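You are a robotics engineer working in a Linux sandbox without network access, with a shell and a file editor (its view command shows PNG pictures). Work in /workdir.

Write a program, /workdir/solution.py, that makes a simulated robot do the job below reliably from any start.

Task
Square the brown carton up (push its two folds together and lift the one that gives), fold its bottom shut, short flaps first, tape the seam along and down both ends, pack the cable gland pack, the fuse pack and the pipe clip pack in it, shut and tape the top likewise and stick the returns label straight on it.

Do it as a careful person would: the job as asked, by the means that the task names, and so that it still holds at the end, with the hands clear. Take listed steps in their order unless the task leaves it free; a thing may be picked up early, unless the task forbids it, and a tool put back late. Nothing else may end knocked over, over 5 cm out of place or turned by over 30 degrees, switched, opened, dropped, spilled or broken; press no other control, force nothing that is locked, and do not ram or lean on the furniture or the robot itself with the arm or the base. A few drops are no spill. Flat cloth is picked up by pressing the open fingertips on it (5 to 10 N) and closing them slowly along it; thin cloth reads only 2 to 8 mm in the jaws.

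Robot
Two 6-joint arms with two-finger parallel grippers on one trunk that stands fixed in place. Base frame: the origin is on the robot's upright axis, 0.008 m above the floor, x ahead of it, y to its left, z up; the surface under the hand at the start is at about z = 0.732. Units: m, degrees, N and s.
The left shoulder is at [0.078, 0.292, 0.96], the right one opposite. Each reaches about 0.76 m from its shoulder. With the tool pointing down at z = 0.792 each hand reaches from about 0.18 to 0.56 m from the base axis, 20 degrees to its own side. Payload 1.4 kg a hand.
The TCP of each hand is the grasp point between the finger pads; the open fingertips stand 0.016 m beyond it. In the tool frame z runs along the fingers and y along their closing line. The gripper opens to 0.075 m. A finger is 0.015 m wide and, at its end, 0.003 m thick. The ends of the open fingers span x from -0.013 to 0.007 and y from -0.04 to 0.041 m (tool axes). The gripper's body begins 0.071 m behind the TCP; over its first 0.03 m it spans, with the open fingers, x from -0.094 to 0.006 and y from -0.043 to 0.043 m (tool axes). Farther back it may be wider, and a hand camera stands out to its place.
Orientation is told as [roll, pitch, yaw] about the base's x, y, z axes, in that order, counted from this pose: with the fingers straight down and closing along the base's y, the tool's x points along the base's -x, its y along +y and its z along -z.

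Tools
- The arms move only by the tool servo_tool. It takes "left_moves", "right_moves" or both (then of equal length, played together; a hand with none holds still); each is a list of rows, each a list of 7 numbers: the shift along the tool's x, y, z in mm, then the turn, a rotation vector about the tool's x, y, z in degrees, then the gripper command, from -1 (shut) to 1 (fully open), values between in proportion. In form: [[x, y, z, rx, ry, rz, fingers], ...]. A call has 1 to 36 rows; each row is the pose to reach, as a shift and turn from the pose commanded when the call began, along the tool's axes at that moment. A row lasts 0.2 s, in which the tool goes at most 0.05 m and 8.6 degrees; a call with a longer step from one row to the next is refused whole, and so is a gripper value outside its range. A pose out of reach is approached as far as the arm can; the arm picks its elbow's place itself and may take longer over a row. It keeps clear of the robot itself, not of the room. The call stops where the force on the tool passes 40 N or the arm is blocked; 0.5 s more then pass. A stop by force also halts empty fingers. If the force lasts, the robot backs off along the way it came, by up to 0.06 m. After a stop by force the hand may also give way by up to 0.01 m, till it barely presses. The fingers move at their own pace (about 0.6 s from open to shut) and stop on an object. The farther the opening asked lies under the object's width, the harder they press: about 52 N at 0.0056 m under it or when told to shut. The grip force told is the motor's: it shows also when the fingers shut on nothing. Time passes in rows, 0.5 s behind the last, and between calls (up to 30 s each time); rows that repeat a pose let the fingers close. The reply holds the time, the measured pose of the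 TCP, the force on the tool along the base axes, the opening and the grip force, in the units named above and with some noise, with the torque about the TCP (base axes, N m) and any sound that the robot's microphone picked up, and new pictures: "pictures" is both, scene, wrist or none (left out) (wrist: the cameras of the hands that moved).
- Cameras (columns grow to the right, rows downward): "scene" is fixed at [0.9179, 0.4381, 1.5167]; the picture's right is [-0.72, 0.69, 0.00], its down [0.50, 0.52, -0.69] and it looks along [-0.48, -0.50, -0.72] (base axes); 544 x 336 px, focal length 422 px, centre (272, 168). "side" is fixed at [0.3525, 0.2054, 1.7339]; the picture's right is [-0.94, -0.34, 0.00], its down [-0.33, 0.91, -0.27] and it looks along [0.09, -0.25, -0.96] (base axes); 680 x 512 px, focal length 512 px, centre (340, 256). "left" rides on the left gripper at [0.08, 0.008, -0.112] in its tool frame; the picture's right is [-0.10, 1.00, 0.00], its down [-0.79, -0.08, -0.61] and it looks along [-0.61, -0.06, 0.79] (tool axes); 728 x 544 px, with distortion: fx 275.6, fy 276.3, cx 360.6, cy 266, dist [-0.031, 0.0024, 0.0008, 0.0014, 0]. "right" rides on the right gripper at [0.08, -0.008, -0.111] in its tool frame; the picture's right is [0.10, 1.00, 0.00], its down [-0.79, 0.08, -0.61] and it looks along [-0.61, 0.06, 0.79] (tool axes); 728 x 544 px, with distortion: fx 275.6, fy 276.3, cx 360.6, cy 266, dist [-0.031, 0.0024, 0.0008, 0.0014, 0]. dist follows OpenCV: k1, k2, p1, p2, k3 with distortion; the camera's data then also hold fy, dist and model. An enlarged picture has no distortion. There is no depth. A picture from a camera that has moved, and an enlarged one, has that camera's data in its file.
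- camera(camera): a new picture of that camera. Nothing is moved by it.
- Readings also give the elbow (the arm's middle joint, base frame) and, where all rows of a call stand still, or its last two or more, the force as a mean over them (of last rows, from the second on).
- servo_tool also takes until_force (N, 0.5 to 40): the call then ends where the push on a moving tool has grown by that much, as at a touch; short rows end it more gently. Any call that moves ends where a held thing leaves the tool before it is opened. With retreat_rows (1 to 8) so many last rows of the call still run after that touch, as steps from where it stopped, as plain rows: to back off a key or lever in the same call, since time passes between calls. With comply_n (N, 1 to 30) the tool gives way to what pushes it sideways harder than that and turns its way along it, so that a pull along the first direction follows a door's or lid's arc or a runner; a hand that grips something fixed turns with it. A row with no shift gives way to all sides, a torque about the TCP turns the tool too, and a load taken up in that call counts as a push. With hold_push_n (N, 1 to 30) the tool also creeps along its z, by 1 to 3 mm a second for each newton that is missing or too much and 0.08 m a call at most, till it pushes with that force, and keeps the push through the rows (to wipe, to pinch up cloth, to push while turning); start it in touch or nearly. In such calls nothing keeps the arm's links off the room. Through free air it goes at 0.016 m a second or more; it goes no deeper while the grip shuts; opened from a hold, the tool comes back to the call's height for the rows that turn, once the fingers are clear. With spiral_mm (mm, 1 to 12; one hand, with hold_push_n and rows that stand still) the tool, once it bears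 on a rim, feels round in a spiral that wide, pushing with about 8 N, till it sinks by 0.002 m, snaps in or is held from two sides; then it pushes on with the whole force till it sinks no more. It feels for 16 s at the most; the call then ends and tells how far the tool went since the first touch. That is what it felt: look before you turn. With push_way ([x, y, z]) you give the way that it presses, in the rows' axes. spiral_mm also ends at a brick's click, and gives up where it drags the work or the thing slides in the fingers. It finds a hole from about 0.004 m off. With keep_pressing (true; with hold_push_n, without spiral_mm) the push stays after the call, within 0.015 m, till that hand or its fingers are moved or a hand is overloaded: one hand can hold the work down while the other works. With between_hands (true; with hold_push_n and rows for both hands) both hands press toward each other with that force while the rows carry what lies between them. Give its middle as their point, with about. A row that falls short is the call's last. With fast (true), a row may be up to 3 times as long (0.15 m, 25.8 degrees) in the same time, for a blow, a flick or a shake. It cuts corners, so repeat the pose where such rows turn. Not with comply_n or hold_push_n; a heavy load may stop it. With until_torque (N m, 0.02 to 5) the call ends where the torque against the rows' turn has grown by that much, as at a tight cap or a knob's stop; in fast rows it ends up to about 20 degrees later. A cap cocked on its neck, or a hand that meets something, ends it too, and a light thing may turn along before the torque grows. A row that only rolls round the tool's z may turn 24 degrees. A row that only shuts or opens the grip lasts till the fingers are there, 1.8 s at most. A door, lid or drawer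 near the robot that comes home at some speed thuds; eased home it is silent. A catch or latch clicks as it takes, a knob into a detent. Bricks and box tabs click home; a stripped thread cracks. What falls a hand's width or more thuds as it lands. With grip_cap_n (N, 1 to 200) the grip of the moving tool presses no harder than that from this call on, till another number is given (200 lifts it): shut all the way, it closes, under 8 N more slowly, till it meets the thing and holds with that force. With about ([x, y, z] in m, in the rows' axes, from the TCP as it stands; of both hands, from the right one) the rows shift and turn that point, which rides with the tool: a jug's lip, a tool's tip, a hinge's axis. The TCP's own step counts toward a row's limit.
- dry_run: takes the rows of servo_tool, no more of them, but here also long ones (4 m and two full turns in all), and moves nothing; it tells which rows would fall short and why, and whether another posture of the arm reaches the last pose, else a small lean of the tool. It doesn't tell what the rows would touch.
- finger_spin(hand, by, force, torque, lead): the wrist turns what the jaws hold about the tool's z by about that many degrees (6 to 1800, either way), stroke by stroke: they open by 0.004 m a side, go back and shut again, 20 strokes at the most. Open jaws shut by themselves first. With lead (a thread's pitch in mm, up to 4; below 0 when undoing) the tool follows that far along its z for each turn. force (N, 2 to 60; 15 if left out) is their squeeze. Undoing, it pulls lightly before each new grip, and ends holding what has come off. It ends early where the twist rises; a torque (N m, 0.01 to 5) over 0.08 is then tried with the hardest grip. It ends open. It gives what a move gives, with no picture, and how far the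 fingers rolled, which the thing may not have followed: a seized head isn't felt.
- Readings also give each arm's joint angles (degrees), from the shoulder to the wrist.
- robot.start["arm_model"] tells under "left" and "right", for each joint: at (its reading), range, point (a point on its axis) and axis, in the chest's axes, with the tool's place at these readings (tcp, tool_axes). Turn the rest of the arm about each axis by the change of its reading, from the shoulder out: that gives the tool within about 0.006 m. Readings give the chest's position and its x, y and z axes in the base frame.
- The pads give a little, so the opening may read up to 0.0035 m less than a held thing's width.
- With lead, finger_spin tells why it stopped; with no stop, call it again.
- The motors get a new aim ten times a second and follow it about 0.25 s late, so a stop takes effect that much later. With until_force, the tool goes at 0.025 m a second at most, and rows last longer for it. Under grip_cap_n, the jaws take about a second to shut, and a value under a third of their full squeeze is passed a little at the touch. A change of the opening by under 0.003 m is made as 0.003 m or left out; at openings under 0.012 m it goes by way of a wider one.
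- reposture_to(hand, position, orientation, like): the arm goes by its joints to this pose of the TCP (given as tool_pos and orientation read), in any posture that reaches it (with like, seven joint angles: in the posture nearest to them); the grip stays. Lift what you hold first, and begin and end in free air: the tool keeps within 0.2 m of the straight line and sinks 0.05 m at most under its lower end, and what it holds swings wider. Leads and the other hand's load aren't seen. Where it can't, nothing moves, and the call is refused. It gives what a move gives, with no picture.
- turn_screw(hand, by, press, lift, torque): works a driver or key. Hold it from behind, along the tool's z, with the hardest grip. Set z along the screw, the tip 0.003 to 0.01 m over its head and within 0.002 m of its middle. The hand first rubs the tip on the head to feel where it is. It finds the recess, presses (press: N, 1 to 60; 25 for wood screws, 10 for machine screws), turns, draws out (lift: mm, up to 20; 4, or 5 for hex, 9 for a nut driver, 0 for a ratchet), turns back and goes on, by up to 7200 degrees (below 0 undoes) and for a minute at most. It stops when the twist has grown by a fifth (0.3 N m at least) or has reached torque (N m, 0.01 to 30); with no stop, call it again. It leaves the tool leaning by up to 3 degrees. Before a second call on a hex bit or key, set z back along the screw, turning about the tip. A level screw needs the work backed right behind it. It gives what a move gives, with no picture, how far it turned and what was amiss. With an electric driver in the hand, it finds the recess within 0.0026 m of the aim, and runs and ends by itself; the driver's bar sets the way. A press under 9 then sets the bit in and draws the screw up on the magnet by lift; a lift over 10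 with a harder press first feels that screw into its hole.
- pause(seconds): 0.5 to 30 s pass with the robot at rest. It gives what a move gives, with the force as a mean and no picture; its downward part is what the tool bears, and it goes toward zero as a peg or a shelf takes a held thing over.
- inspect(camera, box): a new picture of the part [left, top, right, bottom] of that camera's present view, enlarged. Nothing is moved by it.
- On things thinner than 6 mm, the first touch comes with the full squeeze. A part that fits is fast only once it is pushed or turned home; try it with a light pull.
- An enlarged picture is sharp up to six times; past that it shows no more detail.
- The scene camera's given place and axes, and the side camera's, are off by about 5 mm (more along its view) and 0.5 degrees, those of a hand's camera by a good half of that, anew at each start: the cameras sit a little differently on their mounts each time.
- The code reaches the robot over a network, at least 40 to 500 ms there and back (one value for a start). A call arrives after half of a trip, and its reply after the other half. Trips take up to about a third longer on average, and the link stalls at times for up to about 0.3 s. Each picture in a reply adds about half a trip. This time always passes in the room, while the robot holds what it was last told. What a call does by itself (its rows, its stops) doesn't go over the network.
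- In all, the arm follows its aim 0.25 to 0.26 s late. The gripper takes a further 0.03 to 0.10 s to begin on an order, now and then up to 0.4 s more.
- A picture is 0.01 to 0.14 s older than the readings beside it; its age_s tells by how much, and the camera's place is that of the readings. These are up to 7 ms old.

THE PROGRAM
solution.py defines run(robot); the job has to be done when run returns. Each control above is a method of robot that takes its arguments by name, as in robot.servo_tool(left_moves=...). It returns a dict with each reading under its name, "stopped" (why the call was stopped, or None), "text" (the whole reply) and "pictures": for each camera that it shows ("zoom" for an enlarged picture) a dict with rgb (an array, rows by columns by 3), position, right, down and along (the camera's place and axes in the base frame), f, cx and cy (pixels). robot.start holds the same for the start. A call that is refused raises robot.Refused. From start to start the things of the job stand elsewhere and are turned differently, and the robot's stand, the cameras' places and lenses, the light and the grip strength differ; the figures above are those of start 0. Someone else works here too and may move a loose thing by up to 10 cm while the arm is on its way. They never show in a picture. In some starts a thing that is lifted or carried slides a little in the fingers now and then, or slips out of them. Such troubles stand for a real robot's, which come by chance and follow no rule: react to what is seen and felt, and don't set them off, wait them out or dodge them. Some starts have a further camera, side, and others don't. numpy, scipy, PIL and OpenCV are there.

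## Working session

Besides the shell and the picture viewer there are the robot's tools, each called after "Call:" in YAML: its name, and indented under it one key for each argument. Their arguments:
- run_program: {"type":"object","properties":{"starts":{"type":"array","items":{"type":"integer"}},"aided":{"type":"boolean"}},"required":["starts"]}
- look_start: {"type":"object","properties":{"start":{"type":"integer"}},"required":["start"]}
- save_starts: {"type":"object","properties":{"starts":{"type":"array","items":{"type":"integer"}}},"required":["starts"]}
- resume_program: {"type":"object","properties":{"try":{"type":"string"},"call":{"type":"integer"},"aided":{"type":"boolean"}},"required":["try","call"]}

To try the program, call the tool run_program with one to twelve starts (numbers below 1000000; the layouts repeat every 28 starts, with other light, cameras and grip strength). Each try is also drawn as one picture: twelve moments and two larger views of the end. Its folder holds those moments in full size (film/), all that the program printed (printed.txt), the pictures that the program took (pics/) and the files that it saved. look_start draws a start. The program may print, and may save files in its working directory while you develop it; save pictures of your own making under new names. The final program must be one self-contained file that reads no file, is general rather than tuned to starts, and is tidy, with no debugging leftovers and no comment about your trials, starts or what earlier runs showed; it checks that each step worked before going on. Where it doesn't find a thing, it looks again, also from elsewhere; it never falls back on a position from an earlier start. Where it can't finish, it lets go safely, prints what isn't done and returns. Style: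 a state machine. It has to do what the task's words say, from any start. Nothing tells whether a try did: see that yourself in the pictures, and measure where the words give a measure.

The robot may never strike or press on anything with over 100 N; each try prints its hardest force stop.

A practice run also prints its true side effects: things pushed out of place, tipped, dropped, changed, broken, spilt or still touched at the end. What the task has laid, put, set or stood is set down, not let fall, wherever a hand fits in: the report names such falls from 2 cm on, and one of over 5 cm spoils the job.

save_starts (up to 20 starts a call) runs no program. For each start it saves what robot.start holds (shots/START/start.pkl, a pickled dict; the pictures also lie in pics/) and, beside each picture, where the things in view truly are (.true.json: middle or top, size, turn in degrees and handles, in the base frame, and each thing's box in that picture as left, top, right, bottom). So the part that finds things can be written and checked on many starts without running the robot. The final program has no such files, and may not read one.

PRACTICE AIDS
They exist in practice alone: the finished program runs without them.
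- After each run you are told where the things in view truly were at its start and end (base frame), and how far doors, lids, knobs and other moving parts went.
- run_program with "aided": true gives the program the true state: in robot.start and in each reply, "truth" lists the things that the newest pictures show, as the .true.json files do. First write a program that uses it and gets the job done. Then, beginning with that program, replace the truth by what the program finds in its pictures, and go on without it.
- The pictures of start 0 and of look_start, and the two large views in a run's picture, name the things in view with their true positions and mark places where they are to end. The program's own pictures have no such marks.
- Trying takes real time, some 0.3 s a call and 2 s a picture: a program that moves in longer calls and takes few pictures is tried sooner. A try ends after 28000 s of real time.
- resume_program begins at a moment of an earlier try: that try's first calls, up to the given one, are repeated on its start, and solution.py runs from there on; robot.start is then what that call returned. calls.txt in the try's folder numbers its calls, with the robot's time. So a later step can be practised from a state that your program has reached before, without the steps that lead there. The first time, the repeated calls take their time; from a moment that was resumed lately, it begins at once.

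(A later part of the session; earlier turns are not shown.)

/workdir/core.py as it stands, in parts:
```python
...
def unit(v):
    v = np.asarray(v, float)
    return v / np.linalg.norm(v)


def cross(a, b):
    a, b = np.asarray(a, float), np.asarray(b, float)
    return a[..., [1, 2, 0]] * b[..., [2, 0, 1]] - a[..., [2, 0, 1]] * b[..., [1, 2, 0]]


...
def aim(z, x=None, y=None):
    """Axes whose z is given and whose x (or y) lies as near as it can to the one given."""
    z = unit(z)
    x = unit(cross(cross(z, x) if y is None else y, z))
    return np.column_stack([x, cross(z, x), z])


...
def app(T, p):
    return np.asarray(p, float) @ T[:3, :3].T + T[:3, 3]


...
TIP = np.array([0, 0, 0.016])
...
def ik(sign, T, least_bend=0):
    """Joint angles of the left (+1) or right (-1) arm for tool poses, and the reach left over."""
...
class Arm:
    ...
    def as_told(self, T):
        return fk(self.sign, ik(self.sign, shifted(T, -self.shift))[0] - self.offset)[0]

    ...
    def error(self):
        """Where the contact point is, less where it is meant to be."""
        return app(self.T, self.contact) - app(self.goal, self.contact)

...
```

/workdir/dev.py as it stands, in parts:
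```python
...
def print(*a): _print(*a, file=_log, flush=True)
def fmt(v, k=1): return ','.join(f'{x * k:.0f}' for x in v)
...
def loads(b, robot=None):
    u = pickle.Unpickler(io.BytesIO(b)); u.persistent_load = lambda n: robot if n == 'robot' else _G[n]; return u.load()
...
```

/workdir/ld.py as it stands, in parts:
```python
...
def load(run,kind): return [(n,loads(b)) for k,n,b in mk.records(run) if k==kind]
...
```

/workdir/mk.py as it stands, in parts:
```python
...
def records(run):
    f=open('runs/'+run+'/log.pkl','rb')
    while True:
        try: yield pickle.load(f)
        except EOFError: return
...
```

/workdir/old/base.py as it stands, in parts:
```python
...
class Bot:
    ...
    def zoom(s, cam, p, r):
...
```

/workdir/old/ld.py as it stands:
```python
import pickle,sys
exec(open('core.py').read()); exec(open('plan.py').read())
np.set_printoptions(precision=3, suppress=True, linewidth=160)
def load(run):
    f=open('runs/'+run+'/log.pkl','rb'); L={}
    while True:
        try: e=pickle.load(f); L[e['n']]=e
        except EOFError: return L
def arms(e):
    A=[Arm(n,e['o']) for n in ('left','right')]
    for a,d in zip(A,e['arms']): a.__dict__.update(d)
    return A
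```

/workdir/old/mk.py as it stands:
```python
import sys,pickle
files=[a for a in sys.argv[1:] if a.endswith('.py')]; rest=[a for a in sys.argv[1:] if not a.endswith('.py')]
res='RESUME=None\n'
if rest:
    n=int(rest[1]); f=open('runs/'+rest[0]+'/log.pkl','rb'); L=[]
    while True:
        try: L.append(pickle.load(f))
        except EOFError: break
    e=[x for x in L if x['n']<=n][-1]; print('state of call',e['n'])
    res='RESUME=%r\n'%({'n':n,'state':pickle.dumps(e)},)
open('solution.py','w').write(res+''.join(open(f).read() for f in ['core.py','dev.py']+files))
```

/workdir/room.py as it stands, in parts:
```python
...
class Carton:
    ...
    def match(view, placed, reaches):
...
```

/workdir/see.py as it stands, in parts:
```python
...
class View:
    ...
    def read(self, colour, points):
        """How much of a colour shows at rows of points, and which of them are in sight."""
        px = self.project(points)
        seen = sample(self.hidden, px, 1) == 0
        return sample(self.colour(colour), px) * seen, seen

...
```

```bash
cd /workdir && cat job0.py
```

```text
# ---------------------------------------------------------------- the job

LENS, AXIS, GAZE = np.array([0.08, 0, -0.112]), unit([-0.61, 0, 0.79]), unit([-0.36, 0, 0.93])
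REST = np.array([0, -8, 98, 76, 90, 0.0])


class Looking:
    """Finding things, and the first two states of the job."""

    def __init__(self, robot):
        self.body = Body(robot)
        self.left, self.right = self.body.arms
        self.eyes = Eyes(self.body)
        self.room, self.done, self.setbacks, self.torn = Room(), set(), Counter(), False
        self.carton = self.work = self.home = self.park = None

    def lookouts(self, arm, point, distances, obstacles, steep=0.55, most=400):
        """Poses from which an arm's camera looks down at a point."""
        R = ATTITUDES[(ATTITUDES @ GAZE)[:, 2] < -steep]
        poses = np.concatenate([at(point, R, LENS + d * GAZE) for d in distances])
        poses = poses[ik(arm.sign, poses[:, 0])[0][:, 1] > -20]
        far = np.abs(ik(arm.sign, poses[:, 0])[0] - arm.q).mean(1)
        other = self.body.other(arm)
        return Options(arm, poses, [obstacles + [Balls(other.balls(other.q))]], arm.gap, far / most * 10, most, touch=False)

    def rest(self, arm, obstacles, swing=0):
        self.body.travel(arm, fk(arm.sign, REST + [swing, 0, 0, 0, 0, 0])[0], obstacles, 0)

    def withdraw(self, arm):
        """An arm stops pressing, draws back and goes to rest."""
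        self.body.go(arm, [arm.goal, way_out(arm)], speed=0.06)
        self.rest(arm, self.obstacles())

    def survey(self):
        """Finds the flat carton and the leaflet roughly."""
        room, eyes = self.room, self.eyes
        air = [Block(pose((0.5, 0, room.z)), (2, 3, 0.24))]
        for swing in (10, -25):
            for arm in self.body.arms[::-1]:
                self.rest(arm, air, swing)
            views = {camera: eyes.view(camera) for camera in eyes.tones}
            for view in views.values():
                view.balance()
            found = [thing.candidates(list(views.values()), room.z, thing.region) for thing in (room.flat, room.leaflet)]
            if all(some and some[0][0] > 0.2 for some in found):
                room.flat.T, room.leaflet.T = (place(some[0][1], room.z) for some in found)
                eyes.tones = {camera: view.balance(app(room.flat.T, cuboid((0.3, 0.18, 0)))) for camera, view in views.items()}
                return self.measure
        raise Setback('the carton is not to be seen')

    def measure(self):
        """Calibrates arms and cameras on the flat carton and finds everything else in the same pictures."""
        room, body, eyes = self.room, self.body, self.eyes
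        middle = room.flat.T[:3, 3]
        air = [Block(pose((0.5, 0, room.z)), (2, 3, 0.19)),
               Block(room.leaflet.T @ SLANT, (0.48, 0.14, 0.36), (0, 0.04, 0.17))]
        shots = [Shot(camera, pose(), eyes.view(camera)) for camera in eyes.fixed]
        for arm in body.arms:
            options = self.lookouts(arm, middle, (0.28, 0.34, 0.41), air, most=4000)
            poses = options.poses[options.cost < options.cost.min() + 0.9, 0]
            q, chosen = ik(arm.sign, poses)[0], [0]
            while len(chosen) < 9:
                chosen.append(cdist(q / q.std(0), q[chosen] / q.std(0)).min(1).argmax())
            while chosen:
                with suppress(Setback):
                    body.travel(arm, poses[chosen.pop(np.abs(q[chosen] - arm.q).max(1).argmin())], air, 0)
                    shots.append(Shot(arm.name, arm.told, eyes.view(arm.name)))
            for swing in (15, -20):
                self.rest(arm, air, swing)
                shots.append(Shot(arm.name, arm.told, eyes.view(arm.name)))
        errors, mounts, x = calibrate(shots, room.flat.pieces, [*middle[:2], heading(room.flat.T[:, 0]), room.z])
        for arm in body.arms:
            arm.calibrate(*errors[arm.name])
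        eyes.mounts = mounts
        views, room.z = [shot.view for shot in shots], x[3]

        def slots(T):
            points = np.array([[(x, y, 0.012) for x in np.linspace(-0.039, -0.031, 9)] for y in (-0.11, -0.08, 0.08, 0.11)])
            readings = [view.read('light', app(T, points)) for view in views]
            return np.mean(np.concatenate([np.ptp(light, axis=1)[seen.all(1)] for light, seen in readings]))

        room.flat.T = max((place(x + [0, 0, turn, 0], room.z) for turn in (0, 180)), key=slots)
        room.find_edge(views)
        room.leaflet.find(views, room.z, 0.2)
        for thing in [room.gun, room.label] + room.packs:
            if not thing.find(views, room.z, 0.4):
                self.seek(thing, air)
        return self.arrange

    def seek(self, thing, obstacles):
        """Looks from ever new places: where a thing was last, then all over its part of the table."""
        arm, views = self.right if thing is self.room.gun else self.left, []
        points = [] if thing.T is None else [app(thing.T, thing.middle)] * 2
        points += [app(self.room.edge, (x, arm.sign * y, 0)) for x, y in ((0.22, 0.35), (0.15, 0.4), (0.35, 0.3), (0.25, 0.55), (0.2, 0.1))]
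        for point in points:
            with suppress(Setback):
                options = self.lookouts(arm, point, (0.3, 0.38, 0.47), obstacles, 0.7)
                lenses = options.poses[:, 0, :3] @ [*LENS, 1]
                known = sum(3 * np.exp(-np.linalg.norm(lenses - view.T[:3, 3], axis=1) / 0.1) for view in views)
                self.body.travel(arm, options.poses[(options.cost + known).argmin(), 0], obstacles, 0)
                views += self.unscreened([self.eyes.view(arm.name)], point)
                if thing.find(views if thing.fallen else views[-3:], self.room.z):
                    return
        raise Setback('the %s is not to be seen' % thing.name)

    def glances(self, point, radius):
        """Views of a place from the fixed cameras and from the hands that face it and press on nothing."""
        views = self.eyes.close_ups(point, radius)
        for arm in self.body.arms:
            if unit(point - app(arm.T, LENS)) @ arm.T[:3, :3] @ AXIS > cos(55) and not arm.force.any():
                views.append(self.eyes.view(arm.name))
        return views

    def unscreened(self, views, point):
        """Hides the carton in those views in which it stands before a point."""
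        for view in views:
            if self.carton and apart(view.T, self.carton.B)[0] < apart(view.T, pose(point))[0]:
                view.hidden |= view.mask(self.carton.pieces())
        return views

    def sight(self, thing):
        """Looks where a thing is now. Returns whether it is where it was before."""
        was, middle = thing.T, app(thing.T, thing.middle)
        if not thing.find(self.unscreened(self.glances(middle, 0.13 + thing.size.max() / 2), middle), self.room.z):
            self.seek(thing, self.obstacles())
        distance, angle = apart(was, thing.T)
        return distance < 0.015 and angle < 10

    def aim_at(self, arm, thing):
        """Where a thing is for the hand that is about to take it, which its own camera tells best. None if it has been moved."""
        if thing.fallen:
            return thing.T
        share, T = thing.refine([self.eyes.view(arm.name)], thing.T[2, 3], spot_of(thing.T), 0.01)
        if share > 0.65 and np.less(apart(T, thing.T), [0.018, 10]).all():
            return T
        return thing.T if self.sight(thing) else None

    def obstacles(self, *without):
        return self.room.around(*without) + (self.carton.blocks() if self.carton else [self.room.flat.block()])

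    def glimpse(self, loose=()):
        """Looks at the carton from where the cameras are. Returns whether it was made out."""
        views = self.glances(self.carton.B[:3, 3], 0.27)
        best = self.carton.find(views, loose)
        for other in [self.carton.at(B) for B in self.carton.others if best < 0.8]:
            share = other.find(views, loose)
            if share > best + 0.05:
                best, self.carton = share, other
        if best:
            self.carton.others, self.carton.sprung = [], False
        return best > 0

    def locate(self, loose=()):
        """Finds where the opened carton is, how square, and how its loose flaps stand."""
        for arm in [None] + [arm for arm in self.body.arms if not arm.force.any() and not arm.weight]:
            if arm:
                self.look_at(arm, self.carton.B[:3, 3], (0.3, 0.36, 0.43))
            if self.glimpse(loose):
                return self.carton.B
        raise Setback('the carton is not as it should be')

    def fetch(self, arm, thing, planner):
        """Lifts a thing as the planner says, and returns where that has it go. If it slides in the fingers it is taken anew,
        and once also if it cannot be seen there."""
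        body, load, unseen = self.body, thing.load, 0
        for _ in range(7):
            taken, held, spot = planner()
            body.travel(arm, backed(thing.T @ taken), self.obstacles(), load.gap)
            seen = self.aim_at(arm, thing)
            if seen is None:
                continue
            T = seen @ taken
            body.travel(arm, backed(T, 0.05), self.obstacles(), load.gap)
            body.settle(arm)
            body.go(arm, T, speed=0.06)
            if np.linalg.norm(arm.error()) < 0.012:
                if not self.ease(arm):
                    body.settle(arm, tries=1)
                if abs(body.grip(arm, 0, load.force) - load.width) < 0.005 + 0.006 * thing.fallen:
                    thing.held = held
                    body.go(thing.burden(arm, held), shifted(T, 0.018 * Z), speed=0.08)
                    slid = self.feel(arm, thing)
                    unseen += slid is None
                    if unseen > 1 if slid is None else slid < load.slack:
                        return spot
                    if thing.held is not None:
                        body.go(arm, shifted(arm.goal, (thing.T - arm.T @ inv(thing.held))[2, 3] * Z), speed=0.05)
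            self.release(arm, thing)
            self.sight(thing)
        raise Setback('the %s cannot be taken' % thing.name)

    def put(self, arm, thing, spot):
        """Carries what an arm holds to a spot, sets it down and lets go of it."""
        body = self.body
        body.travel(arm, shifted(spot @ thing.held, 0.025 * Z), self.obstacles())
        self.check_hold(arm, thing)
        body.go(arm, shifted(spot @ thing.held, 0.012 * Z), speed=0.1)
        body.settle(arm)
        body.go(arm, shifted(spot @ thing.held, -0.001 * Z), speed=0.04)
        self.release(arm, thing)
        thing.T = spot
        self.sight(thing)

    def bring(self, ways):
        """Takes the arms to their waypoints through free air, the left one first."""
        obstacles = self.obstacles()
        if self.left in ways and self.left.clearance(ik(1, ways[self.left].T)[0], [Balls(self.right.balls(self.right.q))]) < 0.05:
            self.rest(self.right, obstacles, 10)
        for arm, way in ways.items():
            self.body.travel(arm, way.T, obstacles, way.gap)

    def slide(self, arms, path, points, around, force=6):
        """Fingertips press on top of a thing, at points of it, and lead it along a path."""
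        body = self.body
        plans = dict(zip(arms, plan_slide(arms, path, points, around)))
        self.bring({arm: Way(shifted(plan.poses[0], 0.03 * Z), gap=0) for arm, plan in plans.items()})
        body.move(**{arm.name: [plan.poses[0], Way(plan.poses[0], -force * Z)] for arm, plan in plans.items()}, speed=0.05)
        body.move(**{arm.name: [Way(T, force * (0.75 * unit(T[:3, 3] - S[:3, 3]) - Z)) for S, T in zip(plan.poses, plan.poses[1:])]
                     for arm, plan in plans.items()}, speed=0.06)
        ends = {arm.name: shifted(arm.goal, arm.error()) for arm in arms}
        body.move(**{name: [Way(T, -4 * Z), T, shifted(T, 0.04 * Z)] for name, T in ends.items()}, speed=0.1)

    def draw(self, arm, thing, point, force):
        path = plan_draw(arm, self.room, thing, self.obstacles(thing)[1:])
        self.slide([arm], path, [[point]], self.obstacles(thing), force)
        thing.T = path[-1]

    def put_aside(self, pack, claimed):
        """Moves a pack to within easy reach of the left hand and off the claimed points. One that lies too far for
        that hand is first handed over by the right one, or drawn nearer."""
        room = self.room

        def carry(arm, claim):
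            self.put(arm, pack, self.fetch(arm, pack, lambda: plan_aside(arm, self.left, room, pack, self.work, claim, self.obstacles(pack))))

        if not in_reach(self.left, room, pack, pack_holds(pack)):
            if in_reach(self.right, room, pack, pack_holds(pack)):
                carry(self.right, [])
                self.rest(self.right, self.obstacles())
            else:
                self.draw(self.left, pack, pack.size[2] * Z, 6)
                self.look_at(self.left, pack.T[:3, 3], (0.25, 0.33))
                self.sight(pack)
        carry(self.left, [Balls(np.insert(claimed, 3, 0.01, 1))])

    def feel(self, arm, thing):
        """Looks how a thing lies in the hand, if it is still there. Returns how far it has slid, or None if that does not show."""
        was, thing.held = thing.held, None
        arm.carry()
        if not arm.gap > 0.01 > arm.order:
            if app(arm.T, TIP)[2] > self.room.z + 0.05:
                thing.T, thing.fallen = place(spot_of(arm.T @ inv(was)), self.room.z), True
            return np.inf
        seen = thing.find_hold(self.eyes.view(arm.name), arm.T, was)
        thing.held = was if seen is None else seen
        thing.burden(arm, thing.held)
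        return None if seen is None else apart(was, seen)[0]

    def prod(self, arm, plan, moved=bool):
        """A fingertip makes one stroke, unless its aim is found to have moved on the way there."""
        self.rest(self.body.other(arm), self.obstacles(), -20)
        self.body.travel(arm, plan.poses[0], self.obstacles(), 0)
        if not moved():
            self.body.settle(arm)
            self.body.go(arm, [*plan.poses[1:], plan.poses[0]], speed=0.04)
            self.rest(arm, self.obstacles())

    def ease(self, arm):
        """An arm that has come down on something sooner than expected stops leaning on it. Returns whether it had."""
        leans = arm.push()[2] < -7 and arm.error()[2] > 0.0015
        if leans:
            self.body.go(arm, shifted(arm.goal, arm.error()[2] * Z), speed=0.06)
        return leans

    def release(self, arm, thing):
        arm.carry()
        thing.held = None
        self.body.go(arm, shifted(arm.goal, max(0, arm.error()[2] - 0.001) * Z))
        self.body.grip(arm, thing.load.gap)
        self.body.clear(arm)
        back = backed(arm.goal)
        self.body.go(arm, [back, shifted(back, max(0, self.room.z + thing.size[2] + 0.02 - app(back, TIP)[2]) * Z)], speed=0.1)
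        self.body.clear(arm)

    def moved(self):
        """Whether the carton is seen to have been moved since the last look."""
        was = self.carton.B
        return self.glimpse() and apart(was, self.carton.B)[0] > 0.007

    def look_at(self, arm, point, distances, steep=0.55):
        obstacles = self.obstacles()
        self.body.travel(arm, self.lookouts(arm, point, distances, obstacles, steep).best().poses[0], obstacles)

    def stand_by(self, arm, blocks):
        """An arm goes to rest as near to the work as it can without being in the way of these blocks."""
        swing = next((swing for swing in (10, 0, -10, -20, -30) if arm.clearance(REST + [swing, 0, 0, 0, 0, 0], blocks, 0) > 0.06), -40)
        self.rest(arm, self.obstacles(), swing)

    def check_hold(self, arm, thing):
        self.feel(arm, thing)
        if thing.held is None:
            raise Setback('the %s has slipped from the hand' % thing.name)
```

```bash
cd /workdir && cat ld.py | head -40; cat > q.py <<'E'
import sys
exec(open('ld.py').read())
from mk import records
run,a,b=sys.argv[1].replace('_','_start'),int(sys.argv[2]),int(sys.argv[3]); k=int(sys.argv[4]) if len(sys.argv)>4 else 0
for kind,n,blob in records(run):
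    if kind=='move' and a<=n<=b:
        arm=loads(blob)['arms'][k]
        print(n,'q',fmt(ik(arm.sign,arm.told)[0]),'cmd',fmt(ik(arm.sign,arm.command)[0]),'goal',fmt(ik(arm.sign,arm.as_told(arm.goal))[0]),'joints',fmt(arm.joints),'trim',fmt(arm.trim,10))
E
python3 q.py 148_416 372 384
```

```text
import mk,sys,glob
exec(compile(mk.source()+open('dev.py').read(),'solution.py','exec')); print=_print
def load(run,kind): return [(n,loads(b)) for k,n,b in mk.records(run) if k==kind]
def state(run,name,k=0): return [e for n,e in load(run,'state') if e['state']==name][k]
def draw(v,*shapes,w=None):
    im=(v.rgb*(1-0.4*v.hidden[...,None]*[0,1,0])).clip(0,255).astype('u1')[...,::-1].copy()
    for pieces,c in zip(shapes,[(0,255,0),(0,0,255),(255,0,255)]*9):
        for p in v.project(v.outline(pieces,0.006)[0]): cv2.circle(im,(int(p[0]+.5),int(p[1]+.5)),1,c,-1)
    return im
def sheet(ims,cols,w):
    h=w*3//4; o=[]
    for i in ims:
        k=min(w/i.shape[1],h/i.shape[0]); i=cv2.resize(i,None,fx=k,fy=k,interpolation=cv2.INTER_AREA)[:h,:w]; c=np.zeros((h,w,3),'u1'); c[:i.shape[0],:i.shape[1]]=i; o.append(c)
    o+=[o[0]*0]*(-len(o)%cols); cv2.imwrite('v/m.png',np.vstack([np.hstack(o[i:i+cols]) for i in range(0,len(o),cols)]))
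def true_pose(name,T):
    t=T[{'carton':'brown carton','tape gun':'blue tape gun'}.get(name,name)]; R=rot(Z,t['yaw'])
    p=np.array(t['centre'])+R@{'carton':[.075,0,0],'tape gun':[.038,.003,0],'leaflet':[0,-.0965,0]}.get(name,[0,0,0]); p[2]=T['fuse pack']['foot_top_z'][0]
    return pose(p,R)
def exact(T):
    ref={'':(0,0),' left wall':(-.035,0),' back wall':(.15,0),' right wall':(.185,0)}
    for e,s in (('top',1),('bottom',-1)): ref.update({' front %s flap'%e:(0,s*.088),' back %s flap'%e:(.15,s*.088),' left %s flap'%e:(-.035,s*.0845),' right %s flap'%e:(.185,s*.0845)})
    a=np.array([(*v,0) for k,v in ref.items() if 'brown carton'+k in T])-[.075,0,0]; b=np.array([T['brown carton'+k]['centre'] for k in ref if 'brown carton'+k in T])
    r=least_squares(lambda x:(app(place(x,0),a)-b)[:,:2].ravel(),[*b.mean(0)[:2],T['brown carton']['yaw']]); return np.r_[r.x,T['brown carton']['centre'][2]-.002]
def fits(run,*ns,w=400,cols=4):
    V={n:e['view'] for n,e in [(n,loads(b)) for k,n,b in mk.records(run) if k=='view' and any(m-5<=n<=m for m in ns)]}
    sheet([draw(V[k],e['pieces']) for n,e in load(run,'fit') if n in ns for k in e['views']],cols,w)
def arms_at(run,m): return [loads(b)['arms'] for k,n,b in mk.records(run) if k in('move','view') and n==m][0]
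def pics(run,*ns): return [loads(b)['view'].rgb.clip(0,255).astype('u1')[...,::-1] for k,n,b in mk.records(run.replace('_','_start')) if k=='view' and n in ns]
def vw(run,n): return [loads(b) for k,m,b in mk.records(run.replace('_','_start')) if k=='view' and m==n][0]
372 q 60,13,159,-65,95,-32 cmd 61,13,159,-66,95,-32 goal 61,13,159,-65,94,-32 joints 60,13,0,159,-65,94,-32 trim 1,-3,-2,0,2,-1
373 q 59,16,154,-64,92,-33 cmd 59,17,153,-63,92,-33 goal 59,16,154,-63,93,-33 joints 59,16,0,154,-63,92,-33 trim 1,-3,-1,0,2,-1
374 q 59,17,153,-63,93,-33 cmd 58,16,152,-64,93,-33 goal 59,16,154,-63,93,-33 joints 59,17,0,153,-63,92,-33 trim 1,-3,-1,0,2,-1
375 q 59,17,153,-63,93,-33 cmd 58,16,151,-67,93,-34 goal 59,16,154,-63,93,-33 joints 59,17,0,153,-64,93,-33 trim 1,-3,-1,0,2,-1
376 q 59,15,153,-62,93,-33 cmd 58,14,151,-67,93,-34 goal 59,15,153,-62,93,-33 joints 59,15,0,153,-62,93,-33 trim 1,-3,-1,0,2,-1
377 q 45,14,155,-64,79,-38 cmd 45,13,154,-68,77,-38 goal 45,14,156,-63,79,-38 joints 45,14,0,155,-64,79,-38 trim 0,-1,-1,0,1,-1
378 q 44,-4,151,-42,79,-38 cmd 45,-5,149,-45,77,-38 goal 45,-3,151,-40,79,-38 joints 44,-4,0,151,-42,79,-38 trim 0,-1,-0,0,0,-0
379 q 39,15,152,-69,71,-40 cmd 38,16,152,-68,70,-41 goal 38,16,153,-62,73,-40 joints 39,15,0,152,-69,71,-40 trim 0,-0,-0,0,0,-0
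380 q 35,11,159,-71,69,-42 cmd 35,12,160,-65,70,-41 goal 35,13,160,-65,70,-41 joints 35,12,0,159,-71,69,-42 trim 0,-0,-0,0,0,-0
381 q 35,11,159,-71,69,-42 cmd 35,12,160,-65,70,-41 goal 35,13,160,-65,70,-41 joints 35,12,0,159,-71,69,-42 trim 0,-0,-0,0,0,-0
382 q 35,11,159,-71,69,-42 cmd 35,12,160,-65,70,-41 goal 35,13,160,-65,70,-41 joints 35,12,0,159,-71,69,-42 trim 0,-0,-0,0,0,-0
383 q 35,11,159,-71,69,-42 cmd 35,12,160,-65,70,-41 goal 35,13,160,-65,70,-41 joints 35,12,0,159,-71,69,-42 trim 0,-0,-0,0,0,-0
384 q -0,-10,100,73,87,2 cmd -0,-11,100,73,87,3 goal -0,-10,100,73,87,2 joints -0,-10,0,100,73,87,2 trim 0,-0,-0,0,0,-0
```

```bash
cd /workdir && sed -n '/^class Carton/,$p' room.py
```

```text
class Carton:
    """The opened carton: its frame, the angle at its corners and the angles of its upper and lower flaps. From
    being lifted until it is seen again, there are other poses in which it may have come to rest. Likewise its
    flaps may have sprung up after a setback."""

    def __init__(self, B, corner=90.0, upper=OPENED, lower=OPENED):
        self.B, self.corner, self.upper, self.lower = B, corner, upper, lower
        self.others, self.sprung = [], False

    def pieces(self):
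        return carton_pieces(self.B, self.upper, self.lower, self.corner)

    def ends(self):
        """How far down and up it extends in its own frame."""
        return [sign * (0.0525 + 0.074 * max(0, cos(min(angles)))) for sign, angles in ((-1, self.lower), (1, self.upper))]

    def with_flaps(self, angles):
        """The angles of the upper flaps, with some of them changed."""
        return [angles.get(side, angle) for side, angle in enumerate(self.upper)]

    def upper_end(self):
        return 'top' if self.lower == SHUT else 'bottom'

    def at(self, B):
        return Carton(B, self.corner, self.upper, self.lower)

    def blocks(self):
        """One block round the carton and its flaps."""
        foot, top = self.ends()
        top = max(top, 0.115 * self.sprung)
        return [Block(self.B, (0.228 + WIDTH * abs(cos(self.corner)), 0.008 + WIDTH * sin(self.corner), top - foot), (top + foot) / 2 * Z)]

    def find(self, views, loose):
        """Fits the carton to the views, near where it was or else up to a hand's width from there. Returns the
        share of its outline that agrees, or 0 if that is too small."""
        loose = list(loose)

        def state(x):
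            upper = np.array(self.upper, float)
            upper[loose] = x[4:]
            return pose((*x[:2], self.B[2, 3]), rot(Z, x[2]) @ self.B[:3, :3]), upper, self.lower, x[3]

        def refined(x):
            return fit(views, lambda x: carton_pieces(*state(x)), 'brown', [*x, self.corner, *np.array(self.upper)[loose]],
                       [0.02, 0.02, 10, 6] + [12] * len(loose), (0.024, 0.012, 0.006, 0.004))

        x, share = refined([*self.B[:2, 3], 0])
        if share < 0.75:
            pieces = [piece - self.B[:3, 3] for piece in self.pieces()]
            other = refined(search(views, pieces, 'brown', self.B[:3, 3], 0.12, 0.015, range(-35, 36, 7))[1])
            x, share = max((x, share), other, key=lambda found: found[1])
        if share > 0.55:
            self.B, self.upper, _, self.corner = state(x)
        return share * (share > 0.55)


# ---------------------------------------------------------------- calibration

def nudge(x):
    return pose(x[:3], Rotation.from_rotvec(x[3:], degrees=True).as_matrix())


Shot = namedtuple('Shot', 'camera tool view')


def calibrate(shots, pieces, guess):
    """Finds the errors of the arms and of the camera mounts under which all shots show the flat carton in
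    one place. Returns them with that place (x, y, yaw, z), and corrects the shots' views."""
    signs, cameras = {'left': 1, 'right': -1}, sorted({shot.camera for shot in shots})
    spread = np.array([1, 1, 1, 2, 2, 2, 0.004, 0.004, 0.004] * 2 + [0.003, 0.003, 0.004, 0.4, 0.4, 0.4] * len(cameras)
                      + [0.05, 0.05, 10, 0.01])
    x = start = np.r_[np.zeros(len(spread) - 4), guess]
    seats = np.array([inv(shot.tool) @ shot.view.T for shot in shots])
    taken = {name: [shot.camera == name for shot in shots] for name in signs}
    joints = {name: ik(signs[name], np.array([shot.tool for shot in shots])[taken[name]])[0] for name in signs}

    def unpack(x):
        errors = {name: (v[:6], v[6:]) for name, v in zip(signs, x[:18].reshape(2, 9))}
        mounts = {camera: nudge(v) for camera, v in zip(cameras, x[18:-4].reshape(-1, 6))}
        tools = np.tile(pose(), (len(shots), 1, 1))
        for name, (offset, shift) in errors.items():
            tools[taken[name]] = pose(shift) @ fk(signs[name], joints[name] + offset)[0]
        poses = tools @ seats @ [mounts[shot.camera] for shot in shots]
        return errors, mounts, poses, app(place(x[-4:], x[-1]), pieces)

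    def match(view, placed, reaches):
        def shape(v):
            return app(view.T @ nudge(v) @ inv(view.T), placed)

        v, share = fit([view], shape, 'brown', np.zeros(6), [0.02] * 3 + [6] * 3, reaches)
        rays, ends, _ = view.edges(shape(v), 'brown', 0.004)
        good = (np.abs(misses(view.T, np.concatenate(shape(v)), rays, ends)) < 0.002) & (share > 0.6)
        return rays[good], ends[good]

    def off(x):
        poses, placed = unpack(x)[2:]
        return np.concatenate([misses(T, np.concatenate(placed), *seen) for T, seen in zip(poses, found)])

    for reaches in ((0.04, 0.02, 0.008, 0.004), (0.01, 0.004)):
        found = [match(shot.view, unpack(x)[3], reaches) for shot in shots]
        x = least_squares(lambda x: np.r_[np.arcsinh(off(x) / 0.005), (x - start) / spread], x, x_scale=spread, max_nfev=15).x
        for shot, T in zip(shots, unpack(x)[2]):
            shot.view.T = T
    if np.mean([len(rays) > 0 for rays, _ in found]) < 0.75 or np.percentile(np.abs(off(x)), 90) > 0.004:
        raise Setback('the pictures do not agree on where the carton lies')
    return *unpack(x)[:2], x[-4:]
```

```bash
cd /workdir && ls runs/147_start416/pics | grep png | tail -44 | tr '\n' ' '; python3 - <<'E'
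import cv2,glob,json,numpy as np
ims=[]
for r in ('147_start416','147_start417'):
    fs=sorted(glob.glob(f'runs/{r}/pics/*zoom.png'))
    fs=[f for f in fs if json.load(open(f[:-3]+'json')).get('position',[0,0,0])[0]>0.7][-8:]
    ims+=[cv2.resize(cv2.imread(f),(200,180)) for f in fs]
cv2.imwrite('v/m.png',np.vstack([np.hstack(ims[i:i+8]) for i in (0,8)]))
E
```

```text
427_zoom.png 428_zoom.png 430_left.png 434_zoom.png 435_zoom.png 436_left.png 439_zoom.png 440_zoom.png 441_left.png 444_zoom.png 445_zoom.png 446_left.png 450_zoom.png 451_zoom.png 452_left.png 453_right.png 470_zoom.png 471_zoom.png 472_left.png 473_right.png 476_zoom.png 477_zoom.png 478_left.png 479_right.png 494_zoom.png 495_zoom.png 496_left.png 497_right.png 512_zoom.png 513_zoom.png 514_left.png 515_right.png 518_zoom.png 519_zoom.png 520_left.png 521_right.png 537_zoom.png 538_zoom.png 539_left.png 540_right.png 543_zoom.png 544_zoom.png 545_left.png 546_right.png Traceback (most recent call last):
  File "<stdin>", line 7, in <module>
    return _nx.concatenate(arrs, 1, dtype=dtype, casting=casting)
           ~~~~~~~~~~~~~~~^^^^^^^^^^^^^^^^^^^^^^^^^^^^^^^^^^^^^^^
ValueError: need at least one array to concatenate
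```

View /workdir/v/m.png

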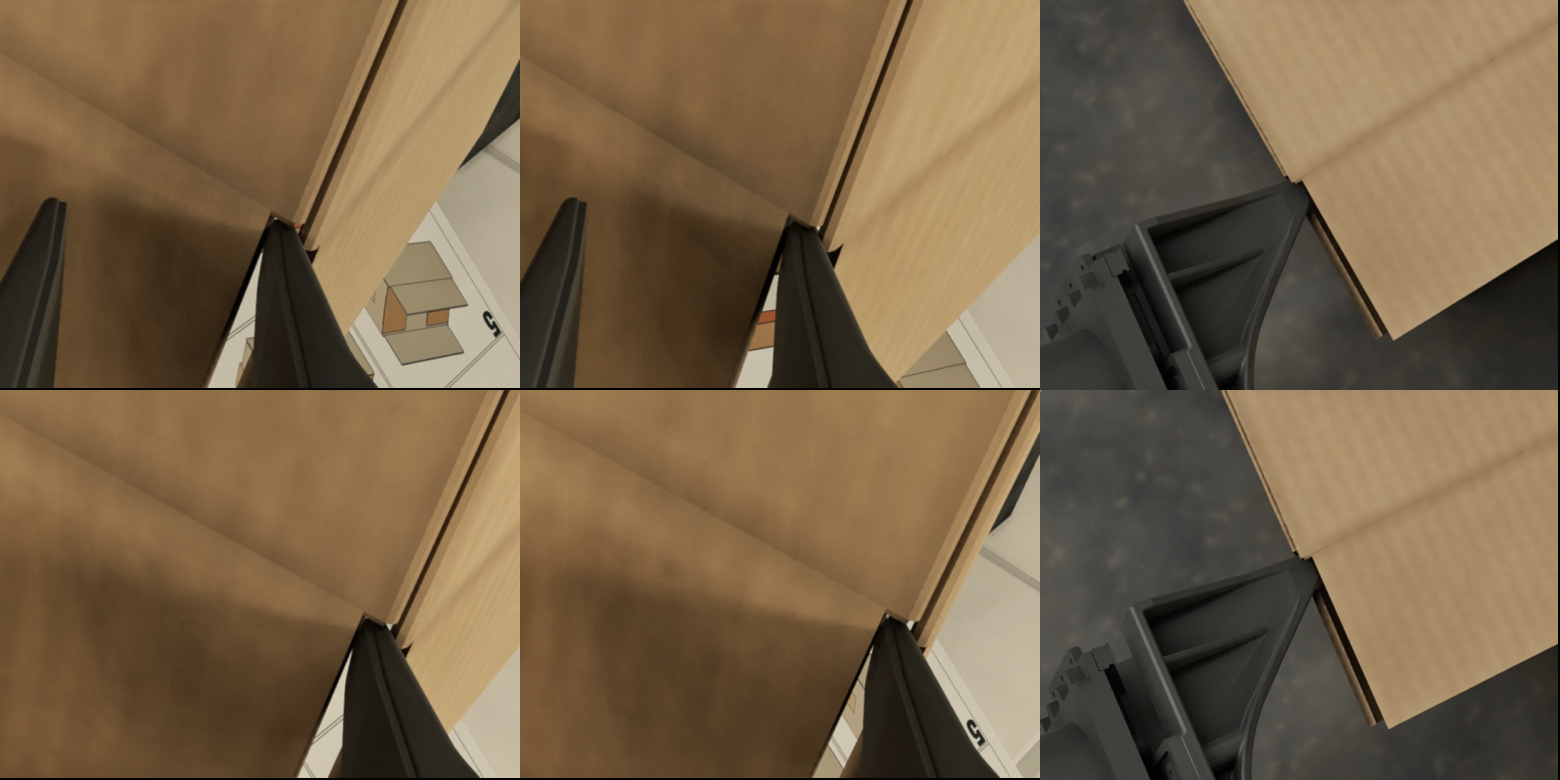

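```bash
cd /workdir && python3 - <<'E'
import cv2,glob,json,numpy as np
rows=[]
for r in ('147_start416','147_start417'):
    fs=sorted(glob.glob(f'runs/{r}/pics/*zoom.png'))
    two=bool(glob.glob(f'runs/{r}/pics/*side.png'))
    fs=fs[-14::2] if two else fs[-7:]
    print([f[-12:-9] for f in fs])
    rows.append(np.hstack([cv2.resize(cv2.imread(f),(220,200)) for f in fs]))
cv2.imwrite('v/m.png',np.vstack(rows))
E
grep -B4 "slipped from between" runs/1[34]*_start*/log.txt | grep lead | sed -E 's/runs.//; s/.log.txt-//; s/[a-z]+f=-?[0-9]+ ?//g; s/ g 0//g; s/lead//' | cut -c1-170
```

```text
['470', '476', '494', '512', '518', '537', '543']
['498', '514', '534', '550', '556', '562', '577']
134_start83  309  l 385,-33,873 e -7,7,-3 F 5,-10,-1 | r 557,-198,875 e -2,1,-8 F 0,-0,1 # wall 88 @475,-114,858 y-43 t90 
134_start83  310  l 361,-14,870 e -13,9,-6 F 5,-8,0 | r 575,-214,884 e -2,2,1 F -1,-1,1 # wall 88 @475,-114,858 y-43 t90 
134_start83  311  l 339,9,871 e -14,11,-5 F 7,-13,-1 | r 567,-226,874 e -32,10,-10 F -5,-2,3 # wall 88 @475,-114,858 y-43 t90 
134_start83/log.txt:!SETBACK 311 the carton has slipped from between the hands ['take_gun:2252', 'centre:2139', 'lift_by_walls:2118', ':2105']
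134_start83  432  l 336,-24,883 e -1,2,7 F 12,-8,-2 | r 610,-187,1057 e 83,-33,188 F -73,-11,-24 # wall 90 @436,-87,858 y-34 t90 
134_start83  433  l 309,-4,883 e -2,5,8 F 8,-6,2 | r 582,-198,1053 e 30,-27,185 F -94,-16,-17 # wall 90 @436,-87,858 y-34 t90 
134_start83/log.txt:!SETBACK 433 the carton has slipped from between the hands ['take_gun:2252', 'centre:2139', 'lift_by_walls:2112', ':2105']
134_start83  450  l 336,-23,882 e -1,1,6 F 11,-7,-1 | r 575,-224,960 e 48,-69,92 F -92,6,-14 # wall 90 @436,-87,858 y-34 t90 
134_start83  451  l 309,-2,882 e -3,6,6 F 8,-5,2 | r 549,-238,953 e -3,-67,84 F -99,8,-6 # wall 90 @436,-87,858 y-34 t90 
134_start83/log.txt:!SETBACK 451 the carton has slipped from between the hands ['take_gun:2252', 'centre:2139', 'lift_by_walls:2112', ':2105']
141_start99  144  l 275,-81,831 e 3,-1,0 F 2,-4,-1 | r 393,-279,833 e 0,-0,-0 F -1,3,0 # wall 88  @333,-182,809 y-61 t0 
141_start99  145  l 277,-82,834 e 5,-3,4 F 4,-8,-2 | r 393,-279,833 e -0,0,-0 F -3,6,0 # wall 80  @332,-179,809 y-61 t1 
141_start99  146  l 283,-87,852 e 10,-8,19 F 3,-7,-1 | r 387,-276,838 e -6,3,1 F -3,6,1 # wall 60  @328,-170,810 y-62 t5 
141_start99  147  l 257,-54,837 e -0,-1,3 F -0,1,1 | r 409,-305,837 e 1,-0,1 F -0,-1,0 # wall 67  @329,-164,803 y-63 t0 
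141_start99/log.txt:!SETBACK 147 the carton has slipped from between the hands ['stand:2124', 'lift_by_flap:2134', 'lift_by_walls:2178', ':2168']
144_start100  346  l 315,-54,864 e 2,-3,3 F 6,-6,-1 | r 484,-201,862 e -5,2,-4 F -4,4,0 # wall 88 @425,-101,866 y-38 t90 
144_start100  347  l 316,-55,873 e 3,-4,9 F 5,-5,0 | r 486,-201,867 e -3,1,-2 F -5,4,1 # wall 88 @427,-100,869 y-38 t92 
144_start100  348  l 362,-11,878 e 1,-8,14 F 2,-3,1 | r 486,-198,865 e -2,-1,-4 F -3,6,1 # wall 88 @457,-85,872 y-54 t92 
144_start100  349  l 345,20,866 e -0,-2,2 F -3,4,3 | r 504,-223,870 e -0,-1,1 F 0,0,-1 # wall 88 @452,-86,866 y-55 t90 
144_start100/log.txt:!SETBACK 349 the carton has slipped from between the hands ['turn:2450', 'lift_by_walls:2179', ':2169']
144_start105  378  l 332,-31,863 e 2,-3,5 F 4,-3,1 | r 502,-185,859 e 0,-0,-5 F -6,4,1 # wall 87 @444,-88,859 y-42 t91 
144_start105  379  l 361,7,866 e -0,-5,8 F 1,-2,2 | r 487,-182,860 e -1,-0,-5 F -4,6,1 # wall 87 @457,-75,860 y-56 t91 
144_start105  380  l 371,-3,959 e 10,-14,36 F 0,-1,0 | r 469,-161,934 e -19,21,5 F -0,-0,2 # wall 87 @371,-125,817 y-60 t172 
144_start105  381  l 340,37,923 e -5,0,0 F -3,4,3 | r 502,-206,929 e -2,1,0 F -0,-1,0 # wall 87 @324,-140,810 y-60 t180 
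144_start105/log.txt:!SETBACK 381 the carton has slipped from between the hands ['turn:2450', 'lift_by_walls:2179', ':2169']
148_start416  377  l 365,2,871 e -1,-5,5 F 1,-2,3 | r 488,-190,858 e -1,1,-1 F -4,5,1 # wall 88 @460,-80,870 y-55 t91 
148_start416  378  l 369,4,943 e 3,-3,12 F 4,-6,-1 | r 488,-190,923 e -1,1,0 F -3,6,1 # wall 88 @436,-94,885 y-60 t175 
148_start416  379  l 402,0,906 e 7,-24,44 F -1,2,0 | r 505,-155,855 e -12,18,0 F 0,1,0 # wall 87 @440,-50,820 y-48 t180 
148_start416  380  l 392,36,905 e 14,-14,42 F -0,1,-4 | r 532,-197,858 e -1,1,3 F -1,-1,-0 # wall 87 @430,-16,820 y-50 t180 
148_start416/log.txt:!SETBACK 380 the carton has slipped from between the hands ['turn:2456', 'lift_by_walls:2185', ':2175']
```

View /workdir/v/m.png

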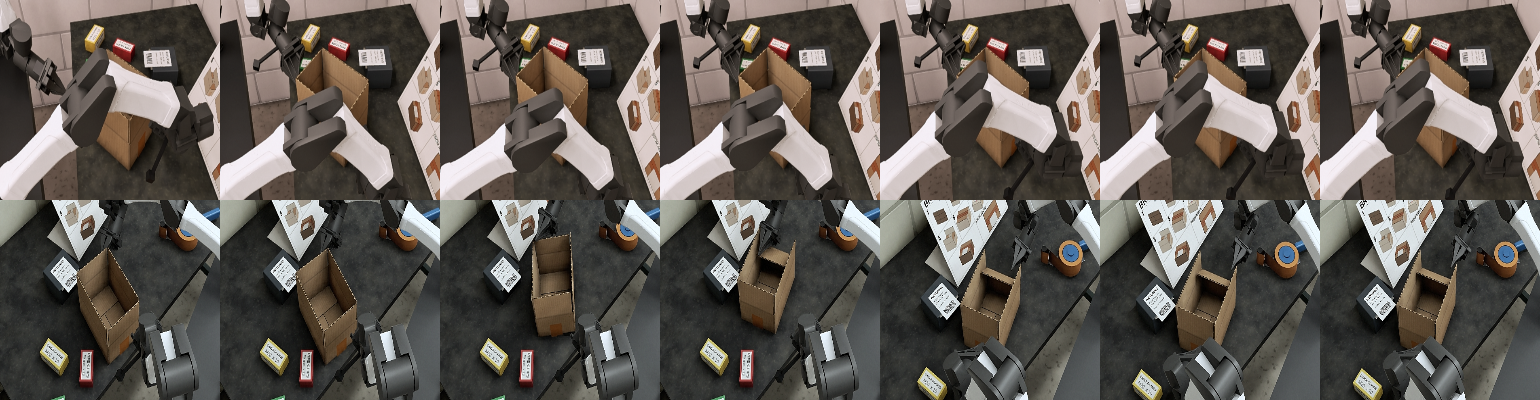

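```bash
cd /workdir && cat > tn.py <<'E'
exec(open('ld.py').read())
import re,os
for d in sorted(sum((glob.glob('runs/%s_start*'%a) for a in sys.argv[1:]),[])):
    if not os.path.exists(d+'/log.txt'): continue
    L=open(d+'/log.txt').read().split('\n'); i=[k for k,l in enumerate(L) if re.match(r'= \d+ turn ',l)]
    if not i: continue
    ns=[int(l.split()[0]) for l in L[i[0]:] if ' lead ' in l][:7]; out=[]
    for k,n,b in mk.records(d[5:]):
        if k=='move' and n in ns[2:]:
            e=loads(b); T=e['truth']; c=lambda s:np.array(T['brown carton'+s]['centre']); ok=all('brown carton'+s in e['fresh'] for s in ('',' back wall',' left wall'))
            m=(c('')+c(' back wall'))/2; x=unit(m-c(' left wall')); y=unit(c('')-c(' back wall')); l,r=e['arms']
            if n==ns[2]: s=np.sign((app(l.T,TIP)-m)@y); att='z %s r %s'%(fmt(l.T[:3,2]@np.column_stack([x,cross(Z,x),Z]),10),fmt(r.T[:3,2]@np.column_stack([x,cross(Z,x),Z]),10))
            R=aim(cross(x,s*y),x=x)
            out.append('%s/%s e%.0f%s'%(fmt(((app(l.T,TIP)-m)@R)[1:],1000),fmt(((app(r.T,TIP+.008*X)-m)@R)[1:],1000),l.error()[2]*1000,'' if ok else '?'))
    print(d[5:].replace('start',''),att,' | '.join(out))
E
python3 tn.py 134 137 144 148
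```

```text
134_82 z 9,-2,-4 r -6,8,-3 32,11/43,12 e-4 | 31,6/43,13 e1 | 32,7/42,14 e4 | 43,15/42,15 e-1 | 41,19/43,18 e1
134_84 z 9,-2,-3 r -6,7,-3 36,5/44,8 e1 | 36,1/44,8 e4 | 32,-1/44,9 e6 | 50,4/42,7 e6 | 49,11/44,8 e7
134_85 z 9,-2,-3 r -5,7,-5 36,5/45,9 e0 | 35,2/45,8 e3 | 33,7/43,8 e3 | 53,7/48,4 e2 | 46,6/50,6 e4
134_88 z 9,-2,-3 r -5,8,-3 29,8/39,12 e-0 | 27,4/40,11 e3 | 26,4/39,10 e4 | 48,9/45,10 e6 | 31,5/35,3 e4
134_89 z 9,-2,-3 r -6,8,-3 39,5/48,6 e-2 | 38,-1/49,6 e4 | 37,-5/49,6 e8 | 51,12/47,15 e8 | 50,16/46,17 e5
134_92 z 9,-2,-3 r -6,7,-3 39,4/46,7 e0 | 37,-3/45,6 e3 | 35,-2/47,7 e6 | 54,6/44,9 e-0 | 48,10/45,10 e4
134_94 z 9,-1,-3 r -4,8,-5 31,5/42,8 e2 | 33,3/42,8 e2 | 37,1/45,6 e8 | 39,17/43,17 e11 | 46,19/41,17 e7
137_101 z 9,-3,-3 r -5,8,-3 29,7/43,11 e1 | 32,2/41,12 e6 | 28,7/40,12 e4 | 43,2/40,6 e9 | 45,4/43,6 e6
137_102 z 9,-2,-3 r -5,8,-3 30,8/41,11 e-1 | 27,4/41,10 e3 | 31,2/41,10 e6 | 44,7/39,11 e6 | 43,12/40,12 e3
137_104 z 9,-2,-3 r -6,8,-3 39,8/46,10 e-1 | 39,2/44,9 e2 | 37,2/47,10 e3 | 49,13/41,13 e1 | 42,17/40,15 e1
137_106 z 9,-2,-3 r -6,8,-3 36,8/41,8 e-0 | 35,2/42,7 e2 | 34,1/42,8 e6 | 49,0/38,5 e4 | 44,4/39,5 e4
137_98 z 9,-2,-3 r -5,8,-3 34,5/46,7 e-0 | 33,-0/47,5 e7 | 32,-1/47,6 e7 | 47,4/44,10 e7 | 45,8/44,11 e3
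144_100 z 9,-2,-3 r -5,8,-3 32,2/46,9 e3 | 33,-2/47,9 e9 | 33,-1/48,10 e14 | 27,-0/41,2 e2 | 43,6/46,6 e-1
144_103 z 9,-2,-3 r -5,8,-3 29,8/41,9 e0 | 30,3/42,10 e4 | 28,1/43,10 e7 | 47,3/44,8 e8 | 46,8/45,10 e6
144_105 z 9,-2,-3 r -6,7,-3 32,3/38,7 e-0 | 32,-4/39,7 e5 | 34,-5/41,6 e8 | 149,-40/119,-44 e36 | 113,-102/114,-115 e0
144_107 z 9,-2,-3 r -5,8,-3 25,5/37,5 e-0 | 27,-1/37,6 e5 | 25,-2/38,6 e6 | 43,-3/41,2 e5 | 47,4/44,5 e4
144_108 z 9,-2,-3 r -5,8,-3 28,7/37,10 e0 | 28,1/37,10 e5 | 28,2/38,10 e6 | 51,3/40,4 e4 | 44,7/42,6 e4
144_95 z 9,-3,-3 r -5,8,-3 31,6/43,9 e2 | 30,-0/43,10 e7 | 30,-2/44,9 e10 | 50,5/44,9 e9 | 45,7/47,10 e6
144_96 z 9,-2,-3 r -6,8,-3 31,6/41,7 e0 | 29,2/41,7 e2 | 29,1/42,7 e6 | 44,0/40,6 e3 | 42,9/41,8 e2
144_97 z 9,-0,-3 r -6,8,-3 27,4/40,8 e3 | 27,-1/40,8 e7 | 25,1/40,9 e9 | 47,1/41,6 e3 | 45,5/43,6 e3
148_410 z 9,-2,-3 r -5,8,-3 28,5/41,9 e1 | 27,-0/41,8 e5 | 30,-1/41,9 e9 | 49,3/45,7 e8 | 45,5/49,7 e4
148_411 z 8,-3,-5 r -5,8,-3 32,7/46,8 e2 | 32,7/46,7 e5 | 29,1/46,8 e6 | 49,0/41,8 e2 | 43,4/41,10 e4
148_416 z 9,-2,-3 r -5,8,-3 30,4/39,6 e2 | 29,-2/39,6 e6 | 31,-0/40,6 e5 | 51,13/52,5 e12 | 86,-5/43,20 e44
```

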